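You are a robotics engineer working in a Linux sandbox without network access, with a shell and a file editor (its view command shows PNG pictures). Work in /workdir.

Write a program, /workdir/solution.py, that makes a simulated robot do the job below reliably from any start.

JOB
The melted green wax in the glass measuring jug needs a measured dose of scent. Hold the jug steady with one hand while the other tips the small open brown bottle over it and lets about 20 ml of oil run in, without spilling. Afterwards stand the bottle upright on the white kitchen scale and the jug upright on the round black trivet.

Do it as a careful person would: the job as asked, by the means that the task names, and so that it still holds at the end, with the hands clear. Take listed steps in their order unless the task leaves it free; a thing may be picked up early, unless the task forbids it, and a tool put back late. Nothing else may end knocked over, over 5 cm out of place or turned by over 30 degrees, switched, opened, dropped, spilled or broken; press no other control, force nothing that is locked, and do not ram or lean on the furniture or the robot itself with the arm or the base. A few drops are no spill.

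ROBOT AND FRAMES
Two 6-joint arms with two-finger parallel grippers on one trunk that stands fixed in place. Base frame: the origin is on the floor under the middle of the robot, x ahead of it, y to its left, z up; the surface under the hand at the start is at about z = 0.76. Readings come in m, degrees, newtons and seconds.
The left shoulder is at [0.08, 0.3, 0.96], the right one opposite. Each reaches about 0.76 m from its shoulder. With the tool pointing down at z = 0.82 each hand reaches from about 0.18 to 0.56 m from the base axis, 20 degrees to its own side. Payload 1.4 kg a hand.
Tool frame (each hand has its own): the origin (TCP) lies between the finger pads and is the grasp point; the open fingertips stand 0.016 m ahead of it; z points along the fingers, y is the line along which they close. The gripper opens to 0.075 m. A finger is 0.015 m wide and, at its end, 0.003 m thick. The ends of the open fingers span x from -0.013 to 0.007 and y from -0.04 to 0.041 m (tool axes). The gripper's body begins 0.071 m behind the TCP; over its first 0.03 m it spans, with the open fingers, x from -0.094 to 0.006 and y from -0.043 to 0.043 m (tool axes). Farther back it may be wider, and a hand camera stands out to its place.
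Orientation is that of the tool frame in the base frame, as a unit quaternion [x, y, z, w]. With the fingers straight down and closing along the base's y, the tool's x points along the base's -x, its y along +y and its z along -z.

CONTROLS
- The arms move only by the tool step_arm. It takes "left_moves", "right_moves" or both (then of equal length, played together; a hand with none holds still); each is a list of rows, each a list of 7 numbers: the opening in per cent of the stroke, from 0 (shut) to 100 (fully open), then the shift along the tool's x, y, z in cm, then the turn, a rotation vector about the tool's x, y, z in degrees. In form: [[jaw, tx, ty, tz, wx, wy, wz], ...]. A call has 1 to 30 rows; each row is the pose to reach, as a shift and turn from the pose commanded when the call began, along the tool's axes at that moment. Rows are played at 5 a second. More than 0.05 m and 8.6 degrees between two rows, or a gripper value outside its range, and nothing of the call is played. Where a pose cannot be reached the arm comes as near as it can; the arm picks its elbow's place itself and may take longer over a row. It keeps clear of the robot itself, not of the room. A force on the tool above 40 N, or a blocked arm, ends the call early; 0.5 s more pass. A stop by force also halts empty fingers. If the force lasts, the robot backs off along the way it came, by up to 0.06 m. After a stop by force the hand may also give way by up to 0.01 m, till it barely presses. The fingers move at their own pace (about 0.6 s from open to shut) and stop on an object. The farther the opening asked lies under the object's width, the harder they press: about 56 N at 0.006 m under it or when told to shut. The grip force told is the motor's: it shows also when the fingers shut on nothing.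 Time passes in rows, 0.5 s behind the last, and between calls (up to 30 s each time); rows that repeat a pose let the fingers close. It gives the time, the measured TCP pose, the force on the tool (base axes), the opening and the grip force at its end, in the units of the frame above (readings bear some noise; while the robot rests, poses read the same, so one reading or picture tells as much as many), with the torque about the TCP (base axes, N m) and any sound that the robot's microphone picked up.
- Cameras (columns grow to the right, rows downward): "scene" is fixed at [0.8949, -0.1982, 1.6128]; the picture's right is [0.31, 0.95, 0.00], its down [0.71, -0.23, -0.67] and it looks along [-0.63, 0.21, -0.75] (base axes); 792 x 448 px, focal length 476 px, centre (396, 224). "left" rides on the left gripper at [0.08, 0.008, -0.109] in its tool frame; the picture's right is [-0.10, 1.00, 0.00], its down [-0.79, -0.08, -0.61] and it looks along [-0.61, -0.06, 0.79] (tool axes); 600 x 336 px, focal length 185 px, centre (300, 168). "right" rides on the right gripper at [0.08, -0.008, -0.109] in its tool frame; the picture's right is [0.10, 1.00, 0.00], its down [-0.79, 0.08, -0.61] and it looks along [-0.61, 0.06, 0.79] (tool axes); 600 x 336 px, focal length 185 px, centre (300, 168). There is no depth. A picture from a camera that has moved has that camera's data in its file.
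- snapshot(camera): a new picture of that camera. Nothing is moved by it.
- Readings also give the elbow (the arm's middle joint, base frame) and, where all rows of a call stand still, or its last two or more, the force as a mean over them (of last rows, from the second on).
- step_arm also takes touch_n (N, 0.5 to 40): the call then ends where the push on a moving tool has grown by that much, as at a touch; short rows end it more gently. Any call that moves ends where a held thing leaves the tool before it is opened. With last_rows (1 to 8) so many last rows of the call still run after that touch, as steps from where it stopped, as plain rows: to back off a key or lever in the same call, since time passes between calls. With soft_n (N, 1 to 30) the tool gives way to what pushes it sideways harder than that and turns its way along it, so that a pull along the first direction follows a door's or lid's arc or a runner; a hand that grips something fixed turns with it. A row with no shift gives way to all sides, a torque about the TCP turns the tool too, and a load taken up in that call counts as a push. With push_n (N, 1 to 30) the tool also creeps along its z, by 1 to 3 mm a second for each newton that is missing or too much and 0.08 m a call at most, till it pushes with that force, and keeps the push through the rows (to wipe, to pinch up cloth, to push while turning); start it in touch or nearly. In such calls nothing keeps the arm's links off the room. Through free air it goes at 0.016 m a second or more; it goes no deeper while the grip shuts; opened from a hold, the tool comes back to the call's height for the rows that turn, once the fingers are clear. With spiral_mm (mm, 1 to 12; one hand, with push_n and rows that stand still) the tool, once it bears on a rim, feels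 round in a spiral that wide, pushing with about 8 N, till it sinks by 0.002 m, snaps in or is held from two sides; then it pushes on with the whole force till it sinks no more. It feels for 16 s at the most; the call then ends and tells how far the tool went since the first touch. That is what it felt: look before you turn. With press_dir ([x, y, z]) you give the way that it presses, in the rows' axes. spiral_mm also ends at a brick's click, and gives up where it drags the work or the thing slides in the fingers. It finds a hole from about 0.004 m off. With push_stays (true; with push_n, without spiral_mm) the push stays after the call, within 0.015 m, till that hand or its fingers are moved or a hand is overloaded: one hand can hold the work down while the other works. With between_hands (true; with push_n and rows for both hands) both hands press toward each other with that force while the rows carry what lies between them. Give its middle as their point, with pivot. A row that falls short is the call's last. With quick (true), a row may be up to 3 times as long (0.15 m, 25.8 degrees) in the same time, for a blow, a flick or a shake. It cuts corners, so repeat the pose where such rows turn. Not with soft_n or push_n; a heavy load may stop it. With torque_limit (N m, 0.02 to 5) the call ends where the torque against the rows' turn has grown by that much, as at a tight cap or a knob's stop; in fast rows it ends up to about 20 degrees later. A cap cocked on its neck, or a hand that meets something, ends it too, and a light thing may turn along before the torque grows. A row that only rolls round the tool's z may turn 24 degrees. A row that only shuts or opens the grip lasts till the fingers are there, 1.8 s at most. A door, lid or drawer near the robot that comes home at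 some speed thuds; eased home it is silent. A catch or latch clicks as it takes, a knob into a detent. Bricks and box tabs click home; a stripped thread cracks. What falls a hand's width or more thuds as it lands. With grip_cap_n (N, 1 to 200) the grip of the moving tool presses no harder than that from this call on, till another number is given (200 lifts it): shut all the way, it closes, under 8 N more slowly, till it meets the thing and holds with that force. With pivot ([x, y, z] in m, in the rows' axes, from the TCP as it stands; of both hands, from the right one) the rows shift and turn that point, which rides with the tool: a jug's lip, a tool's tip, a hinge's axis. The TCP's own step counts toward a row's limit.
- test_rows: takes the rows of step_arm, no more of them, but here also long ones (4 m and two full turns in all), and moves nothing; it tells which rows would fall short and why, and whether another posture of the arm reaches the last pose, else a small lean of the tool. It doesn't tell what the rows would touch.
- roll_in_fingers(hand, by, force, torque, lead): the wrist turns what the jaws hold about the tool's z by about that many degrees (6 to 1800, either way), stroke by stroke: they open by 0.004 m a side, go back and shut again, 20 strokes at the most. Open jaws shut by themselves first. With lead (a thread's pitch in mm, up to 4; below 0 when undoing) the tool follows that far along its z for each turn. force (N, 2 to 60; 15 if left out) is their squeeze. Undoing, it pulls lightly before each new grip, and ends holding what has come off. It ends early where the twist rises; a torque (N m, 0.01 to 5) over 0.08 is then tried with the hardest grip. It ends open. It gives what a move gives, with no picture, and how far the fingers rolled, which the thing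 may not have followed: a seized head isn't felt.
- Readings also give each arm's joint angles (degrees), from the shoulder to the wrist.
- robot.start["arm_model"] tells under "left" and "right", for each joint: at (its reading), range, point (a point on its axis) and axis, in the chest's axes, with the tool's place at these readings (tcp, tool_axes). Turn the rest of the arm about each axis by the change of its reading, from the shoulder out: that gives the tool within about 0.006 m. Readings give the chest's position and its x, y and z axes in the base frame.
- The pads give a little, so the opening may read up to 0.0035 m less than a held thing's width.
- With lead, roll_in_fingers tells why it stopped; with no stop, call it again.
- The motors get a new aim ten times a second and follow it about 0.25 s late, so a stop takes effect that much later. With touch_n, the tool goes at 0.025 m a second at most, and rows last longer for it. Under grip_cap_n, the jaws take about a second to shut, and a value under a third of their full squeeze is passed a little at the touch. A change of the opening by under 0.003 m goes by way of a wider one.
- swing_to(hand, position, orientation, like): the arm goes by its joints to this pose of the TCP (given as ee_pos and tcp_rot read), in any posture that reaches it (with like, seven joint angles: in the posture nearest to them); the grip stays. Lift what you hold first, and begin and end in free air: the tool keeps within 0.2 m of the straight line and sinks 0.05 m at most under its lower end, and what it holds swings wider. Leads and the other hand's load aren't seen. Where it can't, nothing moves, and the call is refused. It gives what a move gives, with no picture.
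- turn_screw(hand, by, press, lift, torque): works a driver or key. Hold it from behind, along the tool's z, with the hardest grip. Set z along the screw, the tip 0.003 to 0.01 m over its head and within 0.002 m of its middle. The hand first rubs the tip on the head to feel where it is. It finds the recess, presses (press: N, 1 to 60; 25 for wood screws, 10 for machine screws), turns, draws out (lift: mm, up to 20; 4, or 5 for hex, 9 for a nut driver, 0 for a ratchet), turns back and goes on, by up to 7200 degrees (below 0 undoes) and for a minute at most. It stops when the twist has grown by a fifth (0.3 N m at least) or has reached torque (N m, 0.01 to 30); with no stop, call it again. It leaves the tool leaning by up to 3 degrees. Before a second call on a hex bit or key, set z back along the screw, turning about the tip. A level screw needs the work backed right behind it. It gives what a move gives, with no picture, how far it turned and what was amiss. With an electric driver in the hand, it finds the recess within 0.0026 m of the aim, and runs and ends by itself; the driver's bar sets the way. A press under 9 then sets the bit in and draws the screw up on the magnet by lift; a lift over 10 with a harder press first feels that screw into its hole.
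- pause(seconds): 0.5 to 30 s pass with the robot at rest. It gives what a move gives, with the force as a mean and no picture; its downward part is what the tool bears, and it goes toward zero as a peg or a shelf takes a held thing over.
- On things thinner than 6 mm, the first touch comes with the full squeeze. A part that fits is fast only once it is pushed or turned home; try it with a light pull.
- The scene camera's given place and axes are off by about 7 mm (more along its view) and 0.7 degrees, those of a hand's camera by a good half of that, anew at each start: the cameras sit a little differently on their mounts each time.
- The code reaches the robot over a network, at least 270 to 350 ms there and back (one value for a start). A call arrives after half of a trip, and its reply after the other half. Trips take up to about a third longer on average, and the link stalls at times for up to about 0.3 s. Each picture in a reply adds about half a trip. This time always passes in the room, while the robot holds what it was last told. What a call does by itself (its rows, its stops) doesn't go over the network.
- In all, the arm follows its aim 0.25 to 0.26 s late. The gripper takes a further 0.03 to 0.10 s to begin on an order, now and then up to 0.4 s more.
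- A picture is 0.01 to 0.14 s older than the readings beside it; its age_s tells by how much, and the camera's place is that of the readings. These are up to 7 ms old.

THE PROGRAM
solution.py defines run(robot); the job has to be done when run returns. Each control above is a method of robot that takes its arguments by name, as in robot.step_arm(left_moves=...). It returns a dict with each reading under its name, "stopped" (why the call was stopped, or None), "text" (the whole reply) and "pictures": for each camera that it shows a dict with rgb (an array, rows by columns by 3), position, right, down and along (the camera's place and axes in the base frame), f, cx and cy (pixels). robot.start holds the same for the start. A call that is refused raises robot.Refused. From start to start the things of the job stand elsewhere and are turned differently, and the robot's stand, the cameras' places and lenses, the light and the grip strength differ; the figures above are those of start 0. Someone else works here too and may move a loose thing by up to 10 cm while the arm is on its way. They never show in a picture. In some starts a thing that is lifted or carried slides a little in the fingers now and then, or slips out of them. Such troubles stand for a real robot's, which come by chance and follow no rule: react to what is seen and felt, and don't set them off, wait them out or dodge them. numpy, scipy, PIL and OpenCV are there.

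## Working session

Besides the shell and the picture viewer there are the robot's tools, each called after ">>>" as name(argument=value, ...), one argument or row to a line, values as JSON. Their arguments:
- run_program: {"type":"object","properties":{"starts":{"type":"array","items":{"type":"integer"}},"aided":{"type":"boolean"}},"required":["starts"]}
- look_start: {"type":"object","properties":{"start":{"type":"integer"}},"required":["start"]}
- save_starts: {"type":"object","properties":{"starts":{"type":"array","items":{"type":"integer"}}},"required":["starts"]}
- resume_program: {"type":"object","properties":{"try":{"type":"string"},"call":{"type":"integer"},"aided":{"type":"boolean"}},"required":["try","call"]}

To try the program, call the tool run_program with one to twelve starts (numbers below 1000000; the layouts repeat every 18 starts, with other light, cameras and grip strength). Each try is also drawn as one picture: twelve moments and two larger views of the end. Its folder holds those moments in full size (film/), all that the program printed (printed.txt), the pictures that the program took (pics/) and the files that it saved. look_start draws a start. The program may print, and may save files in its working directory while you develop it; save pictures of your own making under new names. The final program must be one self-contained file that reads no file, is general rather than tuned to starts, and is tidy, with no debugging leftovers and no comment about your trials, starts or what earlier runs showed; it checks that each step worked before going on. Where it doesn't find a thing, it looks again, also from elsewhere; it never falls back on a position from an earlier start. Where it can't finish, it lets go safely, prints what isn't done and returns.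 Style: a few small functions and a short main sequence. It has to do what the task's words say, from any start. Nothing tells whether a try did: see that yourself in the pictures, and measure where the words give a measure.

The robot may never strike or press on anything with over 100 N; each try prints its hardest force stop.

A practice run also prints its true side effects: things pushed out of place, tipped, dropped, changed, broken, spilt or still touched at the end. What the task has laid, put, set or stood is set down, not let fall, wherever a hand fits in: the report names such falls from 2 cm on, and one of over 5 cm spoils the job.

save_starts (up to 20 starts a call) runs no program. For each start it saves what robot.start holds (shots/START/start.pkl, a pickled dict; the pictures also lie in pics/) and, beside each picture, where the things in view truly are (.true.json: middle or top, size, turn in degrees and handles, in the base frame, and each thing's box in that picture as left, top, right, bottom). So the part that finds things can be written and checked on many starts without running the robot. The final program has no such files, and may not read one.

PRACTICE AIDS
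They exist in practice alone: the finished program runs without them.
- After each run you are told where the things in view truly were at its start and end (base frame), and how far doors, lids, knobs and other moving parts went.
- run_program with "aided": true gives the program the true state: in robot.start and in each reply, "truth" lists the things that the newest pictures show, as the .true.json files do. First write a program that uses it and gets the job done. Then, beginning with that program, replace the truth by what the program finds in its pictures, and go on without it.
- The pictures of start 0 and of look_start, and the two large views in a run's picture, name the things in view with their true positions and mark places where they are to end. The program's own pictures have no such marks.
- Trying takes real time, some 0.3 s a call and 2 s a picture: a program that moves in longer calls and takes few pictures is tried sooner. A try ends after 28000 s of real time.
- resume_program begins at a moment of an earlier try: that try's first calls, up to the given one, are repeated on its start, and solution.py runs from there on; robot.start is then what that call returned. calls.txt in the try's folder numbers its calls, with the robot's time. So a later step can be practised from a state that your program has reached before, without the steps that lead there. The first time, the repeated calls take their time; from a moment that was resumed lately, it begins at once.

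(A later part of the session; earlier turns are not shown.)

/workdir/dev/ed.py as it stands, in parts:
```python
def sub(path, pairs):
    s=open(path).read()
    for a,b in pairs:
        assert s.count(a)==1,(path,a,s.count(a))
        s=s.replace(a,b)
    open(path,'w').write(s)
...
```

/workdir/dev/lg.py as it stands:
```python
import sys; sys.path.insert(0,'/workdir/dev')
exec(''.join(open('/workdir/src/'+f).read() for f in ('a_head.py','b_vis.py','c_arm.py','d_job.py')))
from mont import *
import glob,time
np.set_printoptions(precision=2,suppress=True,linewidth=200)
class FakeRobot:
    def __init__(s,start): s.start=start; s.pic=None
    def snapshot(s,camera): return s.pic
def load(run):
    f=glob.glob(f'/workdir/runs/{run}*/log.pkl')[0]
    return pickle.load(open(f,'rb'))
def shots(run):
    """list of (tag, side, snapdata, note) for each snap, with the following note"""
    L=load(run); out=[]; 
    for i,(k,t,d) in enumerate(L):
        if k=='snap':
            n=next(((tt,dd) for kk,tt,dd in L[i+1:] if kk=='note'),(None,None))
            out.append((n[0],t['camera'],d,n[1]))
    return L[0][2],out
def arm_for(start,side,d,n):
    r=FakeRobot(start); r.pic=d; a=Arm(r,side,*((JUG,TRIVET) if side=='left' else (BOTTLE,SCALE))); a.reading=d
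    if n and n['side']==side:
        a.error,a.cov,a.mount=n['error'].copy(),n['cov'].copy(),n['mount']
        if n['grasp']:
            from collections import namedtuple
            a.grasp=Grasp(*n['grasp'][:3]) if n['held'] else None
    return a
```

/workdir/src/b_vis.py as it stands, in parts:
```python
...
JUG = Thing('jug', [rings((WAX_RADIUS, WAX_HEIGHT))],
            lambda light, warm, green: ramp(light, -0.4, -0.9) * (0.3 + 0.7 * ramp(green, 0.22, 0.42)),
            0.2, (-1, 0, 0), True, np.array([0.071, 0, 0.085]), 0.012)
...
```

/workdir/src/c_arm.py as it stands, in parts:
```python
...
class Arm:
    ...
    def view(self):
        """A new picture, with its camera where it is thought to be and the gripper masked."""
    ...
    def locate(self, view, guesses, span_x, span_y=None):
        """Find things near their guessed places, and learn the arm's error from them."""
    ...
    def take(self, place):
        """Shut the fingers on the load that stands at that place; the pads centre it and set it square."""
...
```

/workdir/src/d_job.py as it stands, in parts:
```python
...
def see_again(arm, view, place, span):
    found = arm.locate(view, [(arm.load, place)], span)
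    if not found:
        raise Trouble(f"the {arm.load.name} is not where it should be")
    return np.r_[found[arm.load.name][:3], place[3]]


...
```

```bash
cd /workdir; cat dev/ed.py; cat dev/sumry.py; python - <<'E'
import re
p='src/d_job.py'; s=open(p).read()
old="""        jug[:3] = arm.locate(arm.view(), [(JUG, jug)], 0.012).get('jug', jug)[:3]
    arm.take(jug)
"""
new="""        if not reverse:
            jug = see_again(arm, arm.view(), jug, 0.012)
    arm.take(jug)
"""
print(old in s)
E
grep -h "take_handle" runs/01[0-6]*/notes.txt 2>/dev/null | head -40; ls runs | tail -20
```

```text
def sub(path, pairs):
    s=open(path).read()
    for a,b in pairs:
        assert s.count(a)==1,(path,a,s.count(a))
        s=s.replace(a,b)
    open(path,'w').write(s)
def between(path,a,b,new):
    s=open(path).read(); i=s.index(a); j=s.index(b,i) if b else len(s)
    open(path,'w').write(s[:i]+new+s[j:])
# short summary of runs: python3 dev/sumry.py 015  -> text, and /tmp/m.png with the scale displays
exec(open('/workdir/dev/lg.py').read())
import re,os
ims=[];lab=[]
for f in sorted(glob.glob(f'/workdir/runs/{sys.argv[1]}*'),key=lambda f:int(f.split('start')[-1])):
    run=os.path.basename(f); L=pickle.load(open(f+'/log.pkl','rb')); txt=open(f+'/notes.txt').read()
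    N=[(t,d) for k,t,d in L if k=='note']
    bt=[(float(a),float(b)) for a,b in re.findall(r'btilt ([\d.]+) \(([\d.]+)\)',txt)]
    lag=np.mean([a-b for a,b in bt[-10:]]) if bt else 0
    rel=re.findall(r'(\w) release +w([\d.]+) Fz (\S+) \| \w+ z(\S+)(?: off (\[.*?\]) t(\d+))?',txt)
    print(run,'brim',re.findall(r'btilt ([\d.]+) \S+ ml 0\.0',txt)[-1:],'end',bt[-1][0] if bt else '','lag %.1f'%lag,'pitch',*sorted(set(re.findall(r'(\w) grip.*pitch (\d+) grip (\d+)',txt))and{a+b+'/'+c for a,b,c in re.findall(r'(\w) grip.*pitch (\d+) grip (\d+)',txt)}),'| w',re.findall(r'r take +w([\d.]+)',txt),'| rel',' '.join('%s:F%s,z%s,t%s'%(r[0],r[2],r[3],r[5]) for r in rel),'| moved',re.findall(r'moved ([1-9]\d*)',txt),'| t',txt.strip().split('\n')[-1][:5],open(f+'/printed.txt').read().strip().replace('\n','; ').replace('Trouble: ',''))
    last=None
    for i,(k,t,d) in enumerate(L):
        if k=='note' and t=='put_on_stand' and d['side']=='right' and 'scale' in d['found']:
            s=next(dd for kk,tt,dd in L[i::-1] if kk=='snap'); last=(s,d)
    if last:
        s,n=last; a=arm_for(L[0][2],'right',s,n); v=a.view(); P=n['found']['scale']
        X,Y=np.meshgrid(np.linspace(.055,-.055,220),np.linspace(-.065,-.11,90))
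        px=v.project(placed(np.c_[Y.ravel(),X.ravel(),np.full(X.size,STAND_HEIGHT)],P)).reshape(90,220,2).astype(np.float32)
        ims.append(cv2.remap(s['pictures']['right']['rgb'],px[...,0],px[...,1],cv2.INTER_CUBIC)); lab.append(run[4:])
if ims: mont(ims,'/tmp/m.png',4,lab)
True
 58.4 #11 l take_handle  w75.0  | jug z0 off [-3.  1.  0.] t0 az-2
 61.9 #12 l take_handle  w75.0 
 65.6 #13 l take_handle  w75.0 
 98.2 #15 l take_handle  w74.7  | jug z0 off [-2.  3.  0.] t0 az-4
102.3 #16 l take_handle  w74.7  | jug z0 off [-3.  3.  0.] t0 az-2
105.2 #17 l take_handle  w74.7  | jug z0 off [-3.  4.  0.] t0 az-2
 59.7 #11 l take_handle  w74.9  | jug z0 off [ 2. -2.  0.] t0 az-8
 62.9 #12 l take_handle  w74.9  | jug z0 off [ 1. -2.  0.] t0 az-4
 65.5 #13 l take_handle  w74.9  | jug z0 off [-1. -3.  0.] t0 az-4
131.2 #41 l take_handle  w75.1  | jug z0 off [ 1. -4.  0.] t0 az+3
135.4 #42 l take_handle  w75.1  | jug z0 off [ 1. -5.  0.] t0 az+3
139.5 #43 l take_handle  w75.1  | jug z0 off [ 0. -4.  0.] t0 az+3
165.7 #45 l take_handle  w74.9  | jug z0 off [-5.  2.  0.] t0 az+3
168.5 #46 l take_handle  w74.9  | jug z0 off [-5.  3.  0.] t0 az+3
171.5 #47 l take_handle  w74.9  | jug z0 off [-4.  3.  0.] t0 az+3
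145.1 #36 l take_handle  w75.2  | jug z0 off [-4. -1.  0.] t0 az-5
147.8 #37 l take_handle  w75.2  | jug z0 off [-5. -1.  0.] t0 az-4
150.8 #38 l take_handle  w75.2  | jug z0 off [-6. -1.  0.] t0 az-4
 96.6 #27 l take_handle  w75.1  | jug z0 off [-0. -0.  0.] t0 az+0
 99.3 #28 l take_handle  w75.1  | jug z0 off [-0. -1.  0.] t0 az-1
102.4 #29 l take_handle  w75.1  | jug z0 off [ 0. -1.  0.] t0 az+0
137.6 #31 l take_handle  w75.0  | jug z0 off [-3.  2.  0.] t0 az+6
140.3 #32 l take_handle  w75.0  | jug z0 off [-3.  2.  0.] t0 az-0
143.2 #33 l take_handle  w75.0  | jug z0 off [-3.  3.  0.] t0 az-0
175.9 #43 l take_handle  w75.0  | jug z0 off [-2.  0.  0.] t0 az-2
179.4 #44 l take_handle  w75.0 
183.1 #45 l take_handle  w75.0 
221.1 #47 l take_handle  w74.9  | jug z0 off [-2.  2.  0.] t0 az-4
225.2 #48 l take_handle  w74.9  | jug z0 off [-3.  2.  0.] t0 az-2
229.4 #49 l take_handle  w74.9  | jug z0 off [-3.  3.  0.] t0 az-2
310.3 #71 l take_handle  w75.1  | jug z0 off [-2.  2.  0.] t0 az-2
312.8 #72 l take_handle  w75.1  | jug z0 off [-2.  2.  0.] t0 az-1
315.8 #73 l take_handle  w75.1  | jug z0 off [-2.  2.  0.] t0 az-1
003_start1
004_start1
005_start0
007_start15
007_start9
008_start15
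008_start9
009_start14
010_start11
011_start19
011_start29
012_start44
012_start47
013_start44
014_start44
015_start0
015_start11
015_start17
015_start44
016_start44
```

```bash
cd /workdir; python - <<'E'
exec(open('dev/ed.py').read())
sub('src/d_job.py',[("""        jug[:3] = arm.locate(arm.view(), [(JUG, jug)], 0.012).get('jug', jug)[:3]
    arm.take(jug)
""","""        if not reverse:
            jug = see_again(arm, arm.view(), jug, 0.012)
    arm.take(jug)
""")])
E
cat src/*.py > solution.py; python -c "import ast;ast.parse(open('solution.py').read())"
```

```text
(no output)
```

>>> run_program(
  starts=[44,2,3,4,5,6],
  aided=true,
)

```text
start 44: the program ran to its end; ended at 612 s after 416 calls; force stops 0; side effects: none; picture: runs/017_start44/film.png
truly, at the start (base frame, m): glass measuring jug middle [0.506, 0.228, 0.809], turned 5.0 degrees; fragrance oil bottle middle [0.565, -0.051, 0.816], turned -102.0 degrees; kitchen scale pan top [0.548, -0.25, 0.778], turned -90.0 degrees; trivet top [0.426, -0.002, 0.778], turned -14.0 degrees; kitchen scale tare button middle [0.444, -0.305, 0.779], slid to -0.0 (shut 0.0, open 0.002); lid middle [0.48, -0.4, 0.768], turned -90.0 degrees; kitchen scale middle [0.53, -0.25, 0.769], turned -90.0 degrees; candle lighter middle [0.395, -0.62, 0.774], turned -90.0 degrees; lighter button middle [0.395, -0.593, 0.79], slid to -0.0 (shut 0.0, open 0.004); trivet middle [0.426, -0.002, 0.769], turned -14.0 degrees; sponge middle [0.475, -0.63, 0.776]; spoon rest middle [0.725, -0.42, 0.774], turned -6.0 degrees; craft stick middle [0.72, 0.485, 0.761], turned -92.0 degrees; craft stick middle [0.732, 0.474, 0.761], turned -91.0 degrees; spoon middle [0.47, 0.67, 0.769], turned 5.0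 degrees; craft stick middle [0.747, 0.491, 0.761], turned -90.0 degrees
truly, at the end (base frame, m): glass measuring jug middle [0.432, 0.007, 0.827], turned -102.0 degrees; fragrance oil bottle middle [0.541, -0.254, 0.834], turned -125.0 degrees; kitchen scale pan top [0.548, -0.25, 0.778], turned -90.0 degrees; kitchen scale tare button middle [0.444, -0.305, 0.779], slid to -0.0 (shut 0.0, open 0.002); kitchen scale middle [0.53, -0.25, 0.769], turned -90.0 degrees; trivet middle [0.426, -0.002, 0.769], turned -14.0 degrees; lid middle [0.48, -0.4, 0.768], turned -90.0 degrees; candle lighter middle [0.395, -0.62, 0.774], turned -90.0 degrees; candle wick middle [0.718, -0.016, 0.828]; spoon rest middle [0.725, -0.42, 0.774], turned -6.0 degrees; sponge middle [0.475, -0.63, 0.776]; wicked paper cup middle [0.746, -0.008, 0.804], turned -50.0 degrees; wicked paper cup middle [0.817, -0.099, 0.804], turned -65.0 degrees
truly, parts that move: kitchen scale tare button slides from 0 (shut) to 2 (open) mm: -0 at the start, -0 to -0 on the way, -0 at the end; lighter button slides from 0 (shut) to 4 (open) mm: -0 at the start, -0 to -0 on the way, -0 at the end
Trouble: the jug slipped in the fingers
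Trouble: the bottle slipped in the fingers

start 2: the program ran to its end; ended at 445 s after 330 calls; force stops 0; side effects: none; picture: runs/017_start2/film.png
truly, at the start (base frame, m): glass measuring jug middle [0.431, 0.219, 0.809], turned -54.0 degrees; fragrance oil bottle middle [0.538, -0.176, 0.816], turned -159.0 degrees; kitchen scale pan top [0.498, -0.3, 0.778], turned -90.0 degrees; trivet top [0.454, -0.027, 0.778], turned -132.0 degrees; kitchen scale tare button middle [0.394, -0.355, 0.779], slid to -0.0 (shut 0.0, open 0.002); kitchen scale middle [0.48, -0.3, 0.769], turned -90.0 degrees; lid middle [0.43, -0.45, 0.768], turned -90.0 degrees; trivet middle [0.454, -0.027, 0.769], turned -132.0 degrees; craft stick middle [0.67, 0.435, 0.761], turned -92.0 degrees; craft stick middle [0.682, 0.424, 0.761], turned -91.0 degrees; candle lighter middle [0.345, -0.67, 0.774], turned -90.0 degrees; spoon middle [0.42, 0.62, 0.769], turned 5.0 degrees; craft stick middle [0.697, 0.441, 0.761], turned -90.0 degrees; craft stick middle [0.712, 0.419, 0.761], turned -88.0 degrees; lighter button middle [0.345, -0.643, 0.79], slid to -0.0 (shut 0.0, open 0.004); spoon rest middle [0.675, -0.47, 0.774], turned -6.0 degrees
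truly, at the end (base frame, m): glass measuring jug middle [0.46, -0.014, 0.827], turned -103.0 degrees; fragrance oil bottle middle [0.485, -0.308, 0.834], turned -172.0 degrees; kitchen scale pan top [0.498, -0.3, 0.778], turned -90.0 degrees; trivet top [0.454, -0.027, 0.778], turned -132.0 degrees; kitchen scale tare button middle [0.394, -0.355, 0.779], slid to -0.0 (shut 0.0, open 0.002); trivet middle [0.454, -0.027, 0.769], turned -132.0 degrees; kitchen scale middle [0.48, -0.3, 0.769], turned -90.0 degrees; lid middle [0.43, -0.45, 0.768], turned -90.0 degrees; candle wick middle [0.668, -0.066, 0.828]; wicked paper cup middle [0.696, -0.058, 0.804], turned -50.0 degrees; candle wick middle [0.748, 0.006, 0.836]; wicked paper cup middle [0.737, 0.034, 0.804], turned -10.0 degrees; candle lighter middle [0.345, -0.67, 0.774], turned -90.0 degrees; lighter button middle [0.345, -0.643, 0.79], slid to -0.0 (shut 0.0, open 0.004); polka dot tray middle [0.753, -0.029, 0.78], turned -112.0 degrees; candle wick middle [0.798, -0.031, 0.84]
truly, parts that move: kitchen scale tare button slides from 0 (shut) to 2 (open) mm: -0 at the start, -0 to -0 on the way, -0 at the end; lighter button slides from 0 (shut) to 4 (open) mm: -0 at the start, -0 to -0 on the way, -0 at the end

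start 3: the program ran to its end; ended at 424 s after 308 calls; force stops 0; side effects: none; picture: runs/017_start3/film.png
truly, at the start (base frame, m): glass measuring jug middle [0.521, 0.201, 0.809], turned 112.0 degrees; fragrance oil bottle middle [0.5, -0.168, 0.816], turned -151.0 degrees; kitchen scale pan top [0.548, -0.3, 0.778], turned -90.0 degrees; trivet top [0.459, -0.015, 0.778], turned -99.0 degrees; kitchen scale tare button middle [0.444, -0.355, 0.779], slid to -0.0 (shut 0.0, open 0.002); kitchen scale middle [0.53, -0.3, 0.769], turned -90.0 degrees; lid middle [0.48, -0.45, 0.768], turned -90.0 degrees; trivet middle [0.459, -0.015, 0.769], turned -99.0 degrees; candle lighter middle [0.395, -0.67, 0.774], turned -90.0 degrees; lighter button middle [0.395, -0.643, 0.79], slid to -0.0 (shut 0.0, open 0.004); spoon middle [0.47, 0.62, 0.769], turned 5.0 degrees; craft stick middle [0.72, 0.435, 0.761], turned -92.0 degrees; craft stick middle [0.732, 0.424, 0.761], turned -91.0 degrees; craft stick middle [0.747, 0.441, 0.761], turned -90.0 degrees; spoon rest middle [0.725, -0.47, 0.774], turned -6.0 degrees; candle wick middle [0.718, -0.066, 0.828]
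truly, at the end (base frame, m): glass measuring jug middle [0.473, 0.007, 0.827], turned -103.0 degrees; fragrance oil bottle middle [0.545, -0.303, 0.834], turned -166.0 degrees; kitchen scale pan top [0.548, -0.3, 0.778], turned -90.0 degrees; trivet top [0.459, -0.015, 0.778], turned -99.0 degrees; kitchen scale tare button middle [0.444, -0.355, 0.779], slid to -0.0 (shut 0.0, open 0.002); kitchen scale middle [0.53, -0.3, 0.769], turned -90.0 degrees; trivet middle [0.459, -0.015, 0.769], turned -99.0 degrees; lid middle [0.48, -0.45, 0.768], turned -90.0 degrees; candle wick middle [0.718, -0.066, 0.828]; candle lighter middle [0.395, -0.67, 0.774], turned -90.0 degrees; lighter button middle [0.395, -0.643, 0.79], slid to -0.0 (shut 0.0, open 0.004); wicked paper cup middle [0.746, -0.058, 0.804], turned -50.0 degrees; spoon rest middle [0.725, -0.47, 0.774], turned -6.0 degrees; wicked paper cup middle [0.787, 0.034, 0.804], turned -10.0 degrees; sponge middle [0.475, -0.68, 0.776]; wicked paper cup middle [0.817, -0.149, 0.804], turned -65.0 degrees
truly, parts that move: kitchen scale tare button slides from 0 (shut) to 2 (open) mm: -0 at the start, -0 to -0 on the way, -0 at the end; lighter button slides from 0 (shut) to 4 (open) mm: -0 at the start, -0 to -0 on the way, -0 at the end

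start 4: the program ran to its end; ended at 441 s after 340 calls; force stops 0; side effects: none; picture: runs/017_start4/film.png
truly, at the start (base frame, m): glass measuring jug middle [0.469, 0.221, 0.809], turned -104.0 degrees; fragrance oil bottle middle [0.539, -0.09, 0.816], turned -85.0 degrees; kitchen scale pan top [0.498, -0.3, 0.778], turned -90.0 degrees; trivet top [0.395, -0.03, 0.778], turned -90.0 degrees; kitchen scale tare button middle [0.394, -0.355, 0.779], slid to -0.0 (shut 0.0, open 0.002); kitchen scale middle [0.48, -0.3, 0.769], turned -90.0 degrees; lid middle [0.43, -0.45, 0.768], turned -90.0 degrees; trivet middle [0.395, -0.03, 0.769], turned -90.0 degrees; craft stick middle [0.67, 0.435, 0.761], turned -92.0 degrees; craft stick middle [0.682, 0.424, 0.761], turned -91.0 degrees; spoon middle [0.42, 0.62, 0.769], turned 5.0 degrees; candle lighter middle [0.345, -0.67, 0.774], turned -90.0 degrees; craft stick middle [0.697, 0.441, 0.761], turned -90.0 degrees; spoon rest middle [0.675, -0.47, 0.774], turned -6.0 degrees; candle wick middle [0.668, -0.066, 0.828]; lighter button middle [0.345, -0.643, 0.79], slid to -0.0 (shut 0.0, open 0.004)
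truly, at the end (base frame, m): glass measuring jug middle [0.404, -0.021, 0.827], turned -108.0 degrees; fragrance oil bottle middle [0.518, -0.297, 0.834], turned -105.0 degrees; kitchen scale pan top [0.498, -0.3, 0.778], turned -90.0 degrees; kitchen scale tare button middle [0.394, -0.355, 0.779], slid to -0.0 (shut 0.0, open 0.002); kitchen scale middle [0.48, -0.3, 0.769], turned -90.0 degrees; trivet middle [0.395, -0.03, 0.769], turned -90.0 degrees; lid middle [0.43, -0.45, 0.768], turned -90.0 degrees; candle wick middle [0.668, -0.066, 0.828]; candle lighter middle [0.345, -0.67, 0.774], turned -90.0 degrees; lighter button middle [0.345, -0.643, 0.79], slid to -0.0 (shut 0.0, open 0.004); spoon rest middle [0.675, -0.47, 0.774], turned -6.0 degrees; wicked paper cup middle [0.696, -0.058, 0.804], turned -50.0 degrees; sponge middle [0.425, -0.68, 0.776]; candle wick middle [0.748, 0.006, 0.836]; wicked paper cup middle [0.737, 0.034, 0.804], turned -10.0 degrees; wicked paper cup middle [0.767, -0.149, 0.804], turned -65.0 degrees
truly, parts that move: kitchen scale tare button slides from 0 (shut) to 2 (open) mm: -0 at the start, -0 to -0 on the way, -0 at the end; lighter button slides from 0 (shut) to 4 (open) mm: -0 at the start, -0 to -0 on the way, -0 at the end

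start 5: the program ran to its end; ended at 456 s after 351 calls; force stops 0; side effects: none; picture: runs/017_start5/film.png
truly, at the start (base frame, m): glass measuring jug middle [0.451, 0.332, 0.809], turned -87.0 degrees; fragrance oil bottle middle [0.472, 0.03, 0.816], turned -163.0 degrees; kitchen scale pan top [0.448, -0.25, 0.778], turned -90.0 degrees; trivet top [0.335, -0.059, 0.778], turned 87.0 degrees; kitchen scale tare button middle [0.344, -0.305, 0.779], slid to -0.0 (shut 0.0, open 0.002); kitchen scale middle [0.43, -0.25, 0.769], turned -90.0 degrees; lid middle [0.38, -0.4, 0.768], turned -90.0 degrees; trivet middle [0.335, -0.059, 0.769], turned 87.0 degrees; spoon rest middle [0.625, -0.42, 0.774], turned -6.0 degrees; candle lighter middle [0.295, -0.62, 0.774], turned -90.0 degrees; craft stick middle [0.632, 0.474, 0.761], turned -91.0 degrees; craft stick middle [0.662, 0.469, 0.761], turned -88.0 degrees; craft stick middle [0.647, 0.491, 0.761], turned -90.0 degrees; sponge middle [0.375, -0.63, 0.776]; candle wick middle [0.618, -0.016, 0.828]; wicked paper cup middle [0.687, 0.084, 0.804], turned -10.0 degrees
truly, at the end (base frame, m): glass measuring jug middle [0.348, -0.051, 0.827], turned -117.0 degrees; fragrance oil bottle middle [0.438, -0.253, 0.834], turned 169.0 degrees; kitchen scale pan top [0.448, -0.25, 0.778], turned -90.0 degrees; kitchen scale tare button middle [0.344, -0.305, 0.779], slid to -0.0 (shut 0.0, open 0.002); kitchen scale middle [0.43, -0.25, 0.769], turned -90.0 degrees; trivet middle [0.335, -0.059, 0.769], turned 87.0 degrees; lid middle [0.38, -0.4, 0.768], turned -90.0 degrees; candle lighter middle [0.295, -0.62, 0.774], turned -90.0 degrees; candle wick middle [0.618, -0.016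, 0.828]; spoon rest middle [0.625, -0.42, 0.774], turned -6.0 degrees; wicked paper cup middle [0.646, -0.008, 0.804], turned -50.0 degrees; sponge middle [0.375, -0.63, 0.776]; candle wick middle [0.698, 0.056, 0.836]; wicked paper cup middle [0.687, 0.084, 0.804], turned -10.0 degrees
truly, parts that move: kitchen scale tare button slides from 0 (shut) to 2 (open) mm: -0 at the start, -0 to -0 on the way, -0 at the end

start 6: the program ran to its end; ended at 570 s after 400 calls; force stops 0; side effects: none; picture: runs/017_start6/film.png
truly, at the start (base frame, m): glass measuring jug middle [0.532, 0.2, 0.809], turned 91.0 degrees; fragrance oil bottle middle [0.47, -0.158, 0.816], turned -105.0 degrees; kitchen scale pan top [0.548, -0.3, 0.778], turned -90.0 degrees; trivet top [0.463, -0.02, 0.778], turned -85.0 degrees; kitchen scale tare button middle [0.444, -0.355, 0.779], slid to -0.0 (shut 0.0, open 0.002); kitchen scale middle [0.53, -0.3, 0.769], turned -90.0 degrees; lid middle [0.48, -0.45, 0.768], turned -90.0 degrees; trivet middle [0.463, -0.02, 0.769], turned -85.0 degrees; candle lighter middle [0.395, -0.67, 0.774], turned -90.0 degrees; spoon middle [0.47, 0.62, 0.769], turned 5.0 degrees; lighter button middle [0.395, -0.643, 0.79], slid to -0.0 (shut 0.0, open 0.004); craft stick middle [0.72, 0.435, 0.761], turned -92.0 degrees; craft stick middle [0.732, 0.424, 0.761], turned -91.0 degrees; craft stick middle [0.747, 0.441, 0.761], turned -90.0 degrees; candle wick middle [0.718, -0.066, 0.828]; spoon rest middle [0.725, -0.47, 0.774], turned -6.0 degrees
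truly, at the end (base frame, m): glass measuring jug middle [0.473, -0.003, 0.827], turned -101.0 degrees; fragrance oil bottle middle [0.546, -0.298, 0.834], turned -104.0 degrees; kitchen scale pan top [0.548, -0.3, 0.778], turned -90.0 degrees; trivet top [0.463, -0.02, 0.778], turned -85.0 degrees; kitchen scale tare button middle [0.444, -0.355, 0.779], slid to -0.0 (shut 0.0, open 0.002); trivet middle [0.463, -0.02, 0.769], turned -85.0 degrees; kitchen scale middle [0.53, -0.3, 0.769], turned -90.0 degrees; lid middle [0.48, -0.45, 0.768], turned -90.0 degrees; candle wick middle [0.718, -0.066, 0.828]; wicked paper cup middle [0.746, -0.058, 0.804], turned -50.0 degrees; candle lighter middle [0.395, -0.67, 0.774], turned -90.0 degrees; candle wick middle [0.798, 0.006, 0.836]; lighter button middle [0.395, -0.643, 0.79], slid to -0.0 (shut 0.0, open 0.004); wicked paper cup middle [0.787, 0.034, 0.804], turned -10.0 degrees; spoon rest middle [0.725, -0.47, 0.774], turned -6.0 degrees; polka dot tray middle [0.803, -0.029, 0.78], turned -112.0 degrees
truly, parts that move: kitchen scale tare button slides from 0 (shut) to 2 (open) mm: -0 at the start, -0 to -0 on the way, -0 at the end; lighter button slides from 0 (shut) to 4 (open) mm: -0 at the start, -0 to -0 on the way, -0 at the end
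Trouble: the bottle slipped in the fingers
```

```bash
cd /workdir; python dev/sumry.py 017
```

```text
017_start2 brim ['82.81'] end 88.47 lag 3.4 pitch l46/85 l49/85 r55/52 r59/53 | w ['41.2'] | rel l:F5.0,z2,t2 r:F1.3,z18,t4 l:F0.0,z23,t2 | moved [] | t 443.9 
017_start3 brim ['81.63'] end 86.99 lag 1.9 pitch l46/86 r53/61 r56/55 | w ['39.9'] | rel l:F5.7,z1,t4 r:F-1.3,z16,t2 l:F-2.5,z20,t3 | moved [] | t 423.4 
017_start4 brim ['80.20'] end 85.54 lag 1.8 pitch l46/84 r53/62 r55/54 r55/59 | w ['40.4'] | rel l:F0.6,z2,t2 r:F3.7,z23,t6 l:F-0.1,z23,t3 | moved [] | t 440.5 
017_start5 brim ['80.62'] end 86.3 lag 1.0 pitch l46/84 r56/54 | w ['40.1'] | rel l:F-1.0,z3,t2 r:F1.7,z17,t1 l:F-1.0,z20,t2 | moved [] | t 455.4 
017_start6 brim ['80.71'] end 86.05 lag 1.0 pitch l46/82 l50/82 l53/82 r55/55 r55/59 r56/56 | w ['40.9', '40.7'] | rel l:F5.8,z2,t2 r:F0.8,z18,t9 r:F1.0,z15,t3 l:F-2.7,z20,t2 | moved [] | t 568.9 the bottle slipped in the fingers
017_start44 brim ['79.70'] end 86.23 lag 1.1 pitch l46/84 l46/85 l53/84 r55/51 r55/53 r56/62 | w ['40.3', '40.6'] | rel l:F17.5,z2,t9 l:F-0.9,z47,t0 r:F1.6,z17,t1 r:F1.1,z17,t1 l:F0.7,z26,t9 | moved [] | t 611.0 the jug slipped in the fingers; the bottle slipped in the fingers
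```

View /tmp/m.png

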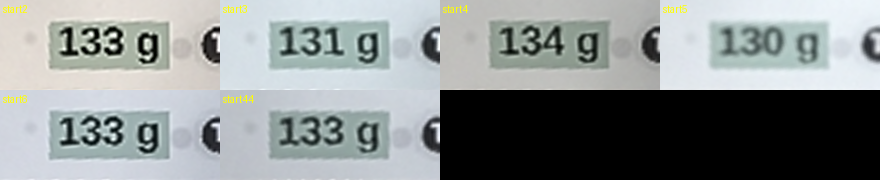

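```bash
cd /workdir; cut -c1-170 runs/017_start6/notes.txt | grep -v "let_ru" | head -90
```

```text
  4.4 #1 r survey       w74.9  | bottle z0 off [-1. -5.  1.] t0 | trivet z0 off [ 5. -6.  0.] t0 | scale z0 off [-4. -9.  0.] t0
 13.4 #2 r take_bottle  w74.9  | bottle z0 off [ 2. -2.  1.] t0
 16.6 #3 r take_bottle  w74.9  | bottle z0 off [1. 0. 1.] t0
 19.7 #4 r take_bottle  w74.9  | bottle z0 off [-0.  1.  1.] t0
 22.5 #5 r take_bottle  w74.9  | bottle z0 off [0. 2. 1.] t0
 25.5 #5 r take         w40.9 F55 tcp [ 4.  0. 56.] | bottle z-0 off [0. 2. 0.] t0
 25.5 #6 r WATCH        w40.9 offset [-12.  -4.] moved 0 | scale z0 off [-4. -9.  0.] t0
 30.0 #7 r grip/hold_o  w40.8 tilt 2.7 pitch 56 grip 56 | bottle z15 off [-2.  1.  0.] t3
 34.9 #9 r grip/hold_o  w40.8 tilt 0.3 pitch 56 grip 56 | bottle z34 off [ 1.  3. -0.] t0
 40.0 #11 r grip/hold_o  w40.8 tilt 0.3 pitch 56 grip 56 | bottle z37 off [1. 1. 0.] t1
 45.4 #13 r grip/hold_o  w40.8 tilt 0.4 pitch 56 grip 56 | bottle z35 off [ 0.  0. -0.] t1
 50.5 #15 r grip/hold_o  w40.8 tilt 0.4 pitch 56 grip 56 | bottle z33 off [1. 0. 1.] t1
 55.9 #17 r grip/hold_o  w40.8 tilt 0.1 pitch 56 grip 56 | bottle z33 off [ 1. -0.  0.] t0
 61.1 #19 r grip/hold_o  w40.8 tilt 0.1 pitch 56 grip 56 | bottle z34 off [ 1. -1. -0.] t1
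 66.2 #21 r grip/hold_o  w40.8 tilt 0.1 pitch 56 grip 56 | bottle z32 off [ 0. -1. -0.] t0
 72.3 #24 l survey       w75.1  | jug z0 off [ 2. -9.  0.] t0 az+89 | trivet z0 off [-13.  -1.   0.] t0
 77.9 #25 l find_jug     w75.1  | jug z0 off [ 4. -0.  0.] t0 az+89
 83.2 #26 l find_jug     w75.1  | jug z0 off [2. 3. 0.] t0 az+89
 83.2 #26 l HANDLE       w75.1  | jug z0 off [2. 3. 0.] t0 az-3
 92.3 #27 l take_handle  w75.1  | jug z0 off [ 9. -6.  0.] t0 az-3
 95.1 #28 l take_handle  w75.1  | jug z0 off [ 7. -5.  0.] t0 az-3
 99.1 #29 l take_handle  w75.1  | jug z0 off [ 6. -2.  0.] t0 az-3
102.2 #29 l take         w12.3 F54 tcp [74.  0. 81.] | jug z-0 off [ 7. -2. -0.] t0 az-2
126.1 #30 l release      w12.2 Fz 5.8 | jug z2 off [-5.  7.  1.] t2 az-0
138.2 #31 l take_handle  w74.7  | jug z0 off [-3. -0.  0.] t0 az+1
140.9 #32 l take_handle  w74.7  | jug z0 off [-4. -2.  0.] t0 az-1
143.8 #33 l take_handle  w74.7  | jug z0 off [-4. -3.  0.] t0 az-1
146.7 #33 l take         w11.9 F55 tcp [69.  0. 82.] | jug z-0 off [-4. -3. -0.] t0 az-1
150.3 #35 l grip/hold_o  w11.9 tilt 0.3 pitch 46 grip 82 | jug z1 off [-4. -2.  0.] t0 az-1
154.8 #37 l grip/hold_o  w11.9 tilt 2.6 pitch 46 grip 82 | jug z3 off [-5.  0.  1.] t3 az-2
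158.9 #39 l grip/hold_o  w11.9 tilt 2.1 pitch 46 grip 82 | jug z7 off [-4.  0.  2.] t2 az-1
163.1 #41 l grip/hold_o  w11.9 tilt 1.6 pitch 46 grip 82 | jug z9 off [-3.  1.  2.] t2 az-1
167.2 #43 l grip/hold_o  w11.9 tilt 0.5 pitch 46 grip 82 | jug z16 off [-3. -0.  2.] t1 az-1
171.9 #45 l grip/hold_o  w11.9 tilt 3.1 pitch 50 grip 82 | jug z14 off [-2. -1.  1.] t4 az-1
176.6 #47 l grip/hold_o  w11.9 tilt 1.1 pitch 50 grip 82 | jug z21 off [-2. -3.  2.] t2 az-2
181.4 #49 l grip/hold_o  w11.9 tilt 0.2 pitch 50 grip 82 | jug z17 off [-3. -3.  2.] t1 az-2
186.1 #51 l grip/hold_o  w11.9 tilt 0.2 pitch 50 grip 82 | jug z17 off [-2. -3.  2.] t1 az-2
186.1 #52 l WATCH        w11.9 offset [-26.  -5.] moved 0 | trivet z0 off [-13.  -1.   0.] t0
190.5 #53 l grip/hold_o  w11.9 tilt 1.9 pitch 50 grip 82 | jug z22 off [-3. -3.  3.] t3 az-2
194.4 #55 l grip/hold_o  w11.9 tilt 0.7 pitch 50 grip 82 | jug z36 off [-2. -1.  2.] t1 az-2
198.9 #57 l grip/hold_o  w11.9 tilt 0.6 pitch 50 grip 82 | jug z40 off [-2. -3.  2.] t2 az-2
203.8 #59 l grip/hold_o  w11.9 tilt 1.0 pitch 50 grip 82 | jug z39 off [ 0. -3.  2.] t2 az-1
208.7 #61 l grip/hold_o  w11.9 tilt 0.2 pitch 50 grip 82 | jug z35 off [-1. -2.  3.] t2 az-2
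213.7 #63 l grip/hold_o  w11.8 tilt 3.6 pitch 53 grip 82 | jug z32 off [-0. -1.  2.] t6 az-2
218.0 #65 l grip/hold_o  w11.8 tilt 0.6 pitch 53 grip 82 | jug z34 off [-1. -3.  4.] t3 az-1
220.7 #67 r grip/dose    w40.8 tilt 0.2 pitch 56 grip 56 | bottle z31 off [-0.  0. -0.] t1
236.2 #68 r grip/dose    w40.8 tilt 0.1 pitch 56 grip 56 | bottle z155 off [-1.  3. -1.] t0
236.2 #69 r dose         w40.8 
243.7 #70 r grip/dose    w40.8 tilt 42.7 pitch 56 grip 56 | bottle z138 off [ 27. -27.  16.] t42
243.7 #71 r dose         w40.8  | trivet z0 off [3. 0. 0.] t0
   !! the bottle slipped in the fingers in dose/check_grip
281.4 #73 r release      w40.8 Fz 0.8 | bottle z18 off [-0.  0. -1.] t9
293.1 #74 r survey       w74.8  | bottle z18 off [ 0. -3.  1.] t0 | trivet z0 off [ 1. -3.  0.] t0 | scale z0 off [ 1. -4.  0.] t0
301.0 #75 r take_bottle  w74.8  | bottle z18 off [ 2. -3.  1.] t0
304.1 #76 r take_bottle  w74.8  | bottle z18 off [ 1. -1.  1.] t0
306.9 #77 r take_bottle  w74.8  | bottle z18 off [1. 1. 1.] t0
309.7 #78 r take_bottle  w74.8  | bottle z18 off [1. 2. 1.] t0
312.6 #78 r take         w40.7 F55 tcp [ 3.  0. 55.] | bottle z18 off [1. 1. 0.] t0
316.3 #80 r grip/hold_o  w40.7 tilt 1.2 pitch 55 grip 55 | bottle z19 off [-1.  1.  0.] t1
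320.7 #82 r grip/hold_o  w40.7 tilt 1.2 pitch 55 grip 55 | bottle z30 off [-1.  1.  1.] t1
325.6 #84 r grip/hold_o  w40.7 tilt 1.0 pitch 55 grip 55 | bottle z32 off [-0. -0.  0.] t1
329.9 #86 r grip/hold_o  w40.7 tilt 0.4 pitch 55 grip 55 | bottle z34 off [1. 0. 1.] t0
333.6 #89 r grip/dose    w40.7 tilt 0.4 pitch 55 grip 55 | bottle z34 off [ 1. -0.  1.] t0
347.8 #90 r grip/dose    w40.7 tilt 0.3 pitch 55 grip 55 | bottle z157 off [-1.  1. -1.] t1
347.8 #91 r dose         w40.7 
355.2 #92 r grip/dose    w40.7 tilt 42.4 pitch 55 grip 55 | bottle z132 off [ 26. -27.  17.] t42
355.2 #93 r dose         w40.7  | trivet z0 off [ 3. -0.  0.] t0
361.5 #94 r grip/dose    w40.1 tilt 69.0 pitch 55 grip 55 btilt 69.00 (68.0) ml 0.0 | bottle z159 off [ 38. -37.  39.] t68
361.5 #95 r dose         w40.1  | trivet z0 off [ 4. -1.  0.] t0
365.9 #96 r grip/dose    w40.1 tilt 72.1 pitch 55 grip 55 btilt 72.09 (71.0) ml 0.0 | bottle z161 off [ 38. -39.  39.] t71
459.5 #123 r grip/hold_o  w40.0 tilt 2.2 pitch 55 grip 55 | bottle z119 off [-1.  0. -2.] t3
465.3 #125 r grip/hold_o  w40.0 tilt 0.3 pitch 55 grip 55 | bottle z90 off [ 1.  0. -3.] t1
471.1 #127 r grip/hold_o  w40.0 tilt 0.4 pitch 55 grip 55 | bottle z61 off [ 2.  1. -3.] t1
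476.7 #129 r grip/hold_o  w40.0 tilt 0.7 pitch 55 grip 55 | bottle z42 off [ 2.  0. -3.] t1
482.4 #131 r grip/hold_o  w40.0 tilt 0.1 pitch 55 grip 55 | bottle z32 off [ 1. -0. -3.] t1
488.0 #133 r grip/hold_o  w40.0 tilt 0.7 pitch 55 grip 55 | bottle z25 off [ 1. -0. -2.] t1
492.3 #135 r grip/hold_o  w40.2 tilt 0.1 pitch 55 grip 59 | bottle z26 off [ 3.  0. -3.] t2
496.5 #137 r grip/hold_o  w40.2 tilt 0.1 pitch 55 grip 59 | bottle z32 off [ 3.  0. -3.] t2
502.1 #139 r grip/hold_o  w40.2 tilt 0.4 pitch 55 grip 59 | bottle z32 off [ 2.  0. -3.] t2
512.5 #141 r release      w40.2 Fz 1.0 | bottle z15 off [ 4.  0. -3.] t3
524.2 #142 r put_on_stand w74.9  | bottle z18 off [ 1. -2.  1.] t0 | scale z0 off [ 2. -2.  0.] t0
524.2 #144 l put_on_stand w11.9  | trivet z0 off [ 1. -1.  0.] t0
530.9 #146 l grip/hold_o  w11.9 tilt 0.9 pitch 53 grip 82 | jug z25 off [ 1. -2.  1.] t4 az-0
535.2 #148 l grip/hold_o  w11.8 tilt 1.0 pitch 53 grip 82 | jug z30 off [ 1. -2.  0.] t4 az-1
539.5 #150 l grip/hold_o  w11.8 tilt 1.3 pitch 53 grip 82 | jug z43 off [ 2. -2. -0.] t4 az-1
543.5 #152 l grip/hold_o  w11.8 tilt 0.9 pitch 53 grip 82 | jug z37 off [ 3. -1. -1.] t4 az-1
553.8 #154 l release      w11.9 Fz -2.7 | jug z20 off [ 0. -4. -0.] t2 az-1
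568.9 #155 l put_on_stand w75.1  | jug z18 off [-1. -3.  0.] t0 az-1 | trivet z0 off [-2. -1.  0.] t0
```

```bash
cd /workdir; cut -c1-170 runs/017_start44/notes.txt | grep -v "let_ru" | head -120
```

```text
  4.7 #1 r survey       w75.0  | bottle z0 off [-3. -1.  1.] t0 | trivet z0 off [-4. -3.  0.] t0 | scale z0 off [ 2. -1.  0.] t0
 13.8 #2 r take_bottle  w75.0  | bottle z0 off [1. 2. 1.] t0
 17.1 #3 r take_bottle  w75.0  | bottle z0 off [1. 3. 1.] t0
 20.2 #4 r take_bottle  w75.0  | bottle z0 off [0. 3. 1.] t0
 23.1 #5 r take_bottle  w75.0  | bottle z0 off [-0.  4.  1.] t0
 26.0 #5 r take         w40.3 F53 tcp [ 1.  0. 51.] | bottle z0 off [0. 3. 1.] t0
 26.0 #6 r WATCH        w40.3 offset [-2. -9.] moved 0 | scale z0 off [ 2. -1.  0.] t0
 30.1 #7 r grip/hold_o  w40.3 tilt 0.9 pitch 55 grip 51 | bottle z1 off [-1.  3.  0.] t1
 35.6 #9 r grip/hold_o  w40.2 tilt 2.3 pitch 56 grip 62 | bottle z0 off [-1.  4. -0.] t1
 40.7 #11 r grip/hold_o  w40.2 tilt 1.5 pitch 56 grip 62 | bottle z7 off [0. 5. 0.] t0
 45.5 #13 r grip/hold_o  w40.2 tilt 0.0 pitch 56 grip 62 | bottle z14 off [1. 6. 0.] t1
 50.9 #15 r grip/hold_o  w40.2 tilt 0.1 pitch 56 grip 62 | bottle z14 off [3. 3. 0.] t1
 56.2 #17 r grip/hold_o  w40.2 tilt 0.1 pitch 56 grip 62 | bottle z14 off [ 3.  3. -0.] t1
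 61.2 #19 r grip/hold_o  w40.2 tilt 0.3 pitch 56 grip 62 | bottle z30 off [ 3.  3. -1.] t2
 66.5 #21 r grip/hold_o  w40.2 tilt 0.3 pitch 56 grip 62 | bottle z37 off [4. 3. 0.] t2
 72.2 #23 r grip/hold_o  w40.2 tilt 0.6 pitch 56 grip 62 | bottle z30 off [ 3.  2. -1.] t1
 77.7 #25 r grip/hold_o  w40.2 tilt 0.3 pitch 56 grip 62 | bottle z32 off [ 4.  3. -1.] t2
 82.9 #27 r grip/hold_o  w40.2 tilt 0.2 pitch 56 grip 62 | bottle z34 off [ 4.  2. -1.] t2
 88.1 #29 r grip/hold_o  w40.2 tilt 0.1 pitch 56 grip 62 | bottle z32 off [ 4.  1. -1.] t2
 94.5 #32 l survey       w75.0  | jug z0 off [-3. -4.  0.] t0 az+175 | trivet z0 off [-10.   1.   0.] t0
100.3 #33 l find_jug     w75.0  | jug z0 off [-1.  1.  0.] t0 az+175
105.7 #34 l find_jug     w75.0  | jug z0 off [-2.  1.  0.] t0 az+175
105.7 #34 l HANDLE       w75.0  | jug z0 off [-2.  1.  0.] t0 az-2
111.1 #35 l take_handle  w75.0  | jug z0 off [-2. -0.  0.] t0 az-2
120.0 #35 l take         w11.8 F53 tcp [71.  0. 83.] | jug z-0 off [-2. -1. -0.] t0 az-2
144.6 #36 l release      w11.8 Fz 17.5 | jug z2 off [2. 7. 1.] t9 az-2
162.1 #37 l take_handle  w75.1  | jug z0 off [-0.  0.  0.] t0 az-3
164.5 #38 l take_handle  w75.1  | jug z0 off [-1.  0.  0.] t0 az-1
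167.4 #39 l take_handle  w75.1  | jug z0 off [-1.  0.  0.] t0 az-1
170.3 #39 l take         w12.3 F52 tcp [70.  0. 85.] | jug z0 off [-2.  0.  0.] t0 az-1
170.3 #40 l WATCH        w12.3 offset [-18.  -5.] moved 0 | trivet z0 off [-10.   1.   0.] t0
173.7 #41 l grip/hold_o  w12.3 tilt 0.5 pitch 46 grip 85 | jug z1 off [-4.  1. -0.] t1 az-1
177.9 #43 l grip/hold_o  w12.3 tilt 2.4 pitch 46 grip 85 | jug z3 off [-3.  2.  1.] t3 az-0
181.9 #45 l grip/hold_o  w12.3 tilt 2.4 pitch 46 grip 85 | jug z5 off [-3.  2.  0.] t3 az-1
185.9 #47 l grip/hold_o  w12.3 tilt 1.6 pitch 46 grip 85 | jug z9 off [-2.  3.  1.] t2 az-1
189.9 #49 l grip/hold_o  w12.3 tilt 0.3 pitch 46 grip 85 | jug z18 off [-2.  1.  1.] t0 az-0
194.5 #51 l grip/hold_o  w12.3 tilt 0.3 pitch 46 grip 85 | jug z17 off [-2. -2.  1.] t0 az-1
198.1 #54 l release      w0.0 Fz -0.9 | jug z47 off [  8. -36.  47.] t0 az-1
216.9 #56 l survey       w74.8  | jug z0 off [-3. -2.  0.] t0 az-98 | trivet z0 off [-8.  0.  0.] t0
225.1 #57 l find_jug     w74.8  | jug z0 off [-2.  0.  0.] t0 az-98
230.1 #58 l find_jug     w74.8  | jug z0 off [-2.  1.  0.] t0 az-98
230.1 #58 l HANDLE       w74.8  | jug z0 off [-2.  1.  0.] t0 az-1
238.4 #59 l take_handle  w74.8  | jug z0 off [-2.  1.  0.] t0 az-1
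241.0 #60 l take_handle  w74.8  | jug z0 off [-2.  1.  0.] t0 az-1
243.8 #61 l take_handle  w74.8  | jug z0 off [-2.  1.  0.] t0 az-1
246.8 #61 l take         w12.3 F53 tcp [70.  0. 84.] | jug z0 off [-3.  1.  0.] t0 az-1
250.2 #63 l grip/hold_o  w12.3 tilt 0.2 pitch 46 grip 84 | jug z0 off [-3.  1.  0.] t0 az-1
254.3 #65 l grip/hold_o  w12.1 tilt 7.9 pitch 53 grip 84 | jug z4 off [-4.  8.  4.] t0 az-1
259.1 #67 l grip/hold_o  w12.1 tilt 3.6 pitch 53 grip 84 | jug z6 off [-3.  6.  5.] t4 az-1
263.2 #69 l grip/hold_o  w12.1 tilt 1.1 pitch 53 grip 84 | jug z7 off [-2.  4.  6.] t7 az-1
267.3 #71 l grip/hold_o  w12.1 tilt 0.2 pitch 53 grip 84 | jug z13 off [-3.  3.  7.] t7 az-1
271.9 #73 l grip/hold_o  w12.1 tilt 1.0 pitch 53 grip 84 | jug z13 off [-3.  0.  7.] t8 az-1
276.6 #75 l grip/hold_o  w12.1 tilt 0.4 pitch 53 grip 84 | jug z17 off [-3.  0.  6.] t7 az-1
281.2 #77 l grip/hold_o  w12.1 tilt 0.6 pitch 53 grip 84 | jug z16 off [-3.  1.  6.] t7 az-1
285.4 #79 l grip/hold_o  w12.1 tilt 0.1 pitch 53 grip 84 | jug z30 off [-3.  1.  7.] t7 az-1
290.1 #81 l grip/hold_o  w12.1 tilt 0.4 pitch 53 grip 84 | jug z36 off [-3. -0.  7.] t7 az-1
294.7 #83 l grip/hold_o  w12.1 tilt 0.0 pitch 53 grip 84 | jug z38 off [-3. -0.  8.] t7 az-1
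299.2 #85 l grip/hold_o  w12.1 tilt 0.8 pitch 53 grip 84 | jug z40 off [-3. -0.  7.] t7 az-1
303.9 #87 l grip/hold_o  w12.1 tilt 1.0 pitch 53 grip 84 | jug z37 off [-2. -1.  8.] t7 az-1
308.8 #89 l grip/hold_o  w12.1 tilt 0.1 pitch 53 grip 84 | jug z35 off [-4. -0.  8.] t7 az-1
311.3 #91 r grip/dose    w40.0 tilt 0.5 pitch 56 grip 62 | bottle z36 off [ 5.  3. -1.] t2
   !! the bottle slipped in the fingers in dose/check_grip
349.3 #93 r release      w40.1 Fz 1.6 | bottle z17 off [ 5.  1. -2.] t1
360.6 #94 r survey       w74.8  | bottle z18 off [-1. -2.  1.] t0 | trivet z0 off [-2. -3.  0.] t0 | scale z0 off [ 1. -3.  0.] t0
368.7 #95 r take_bottle  w74.8  | bottle z18 off [ 3. -2.  1.] t0
371.9 #96 r take_bottle  w74.8  | bottle z18 off [ 3. -1.  1.] t0
374.9 #97 r take_bottle  w74.8  | bottle z18 off [ 2. -0.  1.] t0
377.8 #98 r take_bottle  w74.8  | bottle z18 off [2. 1. 1.] t0
380.7 #98 r take         w40.6 F53 tcp [ 3.  0. 53.] | bottle z18 off [2. 1. 0.] t0
384.8 #100 r grip/hold_o  w40.6 tilt 1.4 pitch 55 grip 53 | bottle z19 off [0. 2. 0.] t1
389.6 #102 r grip/hold_o  w40.6 tilt 0.5 pitch 55 grip 53 | bottle z31 off [1. 2. 1.] t1
394.6 #104 r grip/hold_o  w40.6 tilt 0.4 pitch 55 grip 53 | bottle z32 off [2. 0. 0.] t1
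398.5 #107 r grip/dose    w40.6 tilt 0.4 pitch 55 grip 53 | bottle z32 off [2. 0. 1.] t1
411.6 #108 r grip/dose    w40.6 tilt 0.0 pitch 55 grip 53 | bottle z161 off [-4.  3.  1.] t1
411.6 #109 r dose         w40.6 
419.3 #110 r grip/dose    w40.6 tilt 42.9 pitch 55 grip 53 | bottle z137 off [ 23. -26.  18.] t42
419.3 #111 r dose         w40.6  | trivet z0 off [-3.  0.  0.] t0
425.6 #112 r grip/dose    w40.6 tilt 69.3 pitch 55 grip 53 btilt 69.28 (68.0) ml 0.0 | bottle z165 off [ 34. -36.  38.] t68
425.6 #113 r dose         w40.6  | trivet z0 off [-3. -1.  0.] t0
429.9 #114 r grip/dose    w40.6 tilt 72.1 pitch 55 grip 53 btilt 72.14 (71.0) ml 0.0 | bottle z163 off [ 33. -37.  40.] t71
518.2 #138 r grip/hold_o  w40.5 tilt 1.6 pitch 55 grip 53 | bottle z125 off [-3.  1. -1.] t2
524.3 #140 r grip/hold_o  w40.5 tilt 0.5 pitch 55 grip 53 | bottle z93 off [-1.  0. -1.] t1
530.5 #142 r grip/hold_o  w40.5 tilt 0.2 pitch 55 grip 53 | bottle z66 off [ 0.  1. -1.] t1
536.6 #144 r grip/hold_o  w40.5 tilt 0.7 pitch 55 grip 53 | bottle z41 off [ 1.  1. -2.] t1
542.6 #146 r grip/hold_o  w40.1 tilt 0.2 pitch 55 grip 53 | bottle z33 off [ 3.  1. -2.] t1
548.8 #148 r grip/hold_o  w40.1 tilt 0.3 pitch 55 grip 53 | bottle z30 off [ 2.  1. -2.] t1
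554.2 #150 r grip/hold_o  w40.1 tilt 0.2 pitch 55 grip 53 | bottle z29 off [ 3.  1. -2.] t1
561.4 #152 r release      w40.1 Fz 1.1 | bottle z17 off [ 3.  0. -2.] t1
573.2 #153 r put_on_stand w75.1  | bottle z18 off [-0. -1.  1.] t0 | scale z0 off [ 1. -2.  0.] t0
573.2 #155 l put_on_stand w12.1  | trivet z0 off [-1. -0.  0.] t0
588.6 #157 l release      w12.1 Fz 0.7 | jug z26 off [-2. -3.  7.] t9 az-1
607.0 #158 l put_on_stand w75.1  | trivet z0 off [-5. -1.  0.] t0
611.0 #159 l put_on_stand w75.1  | jug z18 off [-0. -3.  0.] t0 az-1 | trivet z0 off [-4. -0.  0.] t0
```

```bash
cd /workdir; grep -h " r dose " runs/017*/notes.txt | cut -c1-140
```

```text
216.4 #64 r dose         w41.0 
224.0 #66 r dose         w40.8  | trivet z0 off [-0. -4.  0.] t0
230.4 #68 r dose         w40.8  | trivet z0 off [ 1. -3.  0.] t0
214.8 #63 r dose         w39.9 
222.4 #65 r dose         w39.9  | trivet z0 off [5. 2. 0.] t0
228.9 #67 r dose         w39.9  | trivet z0 off [4. 2. 0.] t0
211.5 #73 r dose         w40.0 
218.7 #75 r dose         w40.0  | jug z34 off [  4. -11.   7.] t5 az-1 | trivet z0 off [ 2. -0.  0.] t0
225.2 #77 r dose         w40.0  | trivet z0 off [ 2. -2.  0.] t0
411.6 #109 r dose         w40.6 
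419.3 #111 r dose         w40.6  | trivet z0 off [-3.  0.  0.] t0
425.6 #113 r dose         w40.6  | trivet z0 off [-3. -1.  0.] t0
247.3 #89 r dose         w40.2 
254.9 #91 r dose         w40.2  | jug z35 off [ 5. -4.  5.] t3 az-1 | trivet z0 off [6. 3. 0.] t0
261.1 #93 r dose         w40.2  | trivet z0 off [5. 3. 0.] t0
236.2 #69 r dose         w40.8 
243.7 #71 r dose         w40.8  | trivet z0 off [3. 0. 0.] t0
347.8 #91 r dose         w40.7 
355.2 #93 r dose         w40.7  | trivet z0 off [ 3. -0.  0.] t0
361.5 #95 r dose         w40.1  | trivet z0 off [ 4. -1.  0.] t0
```

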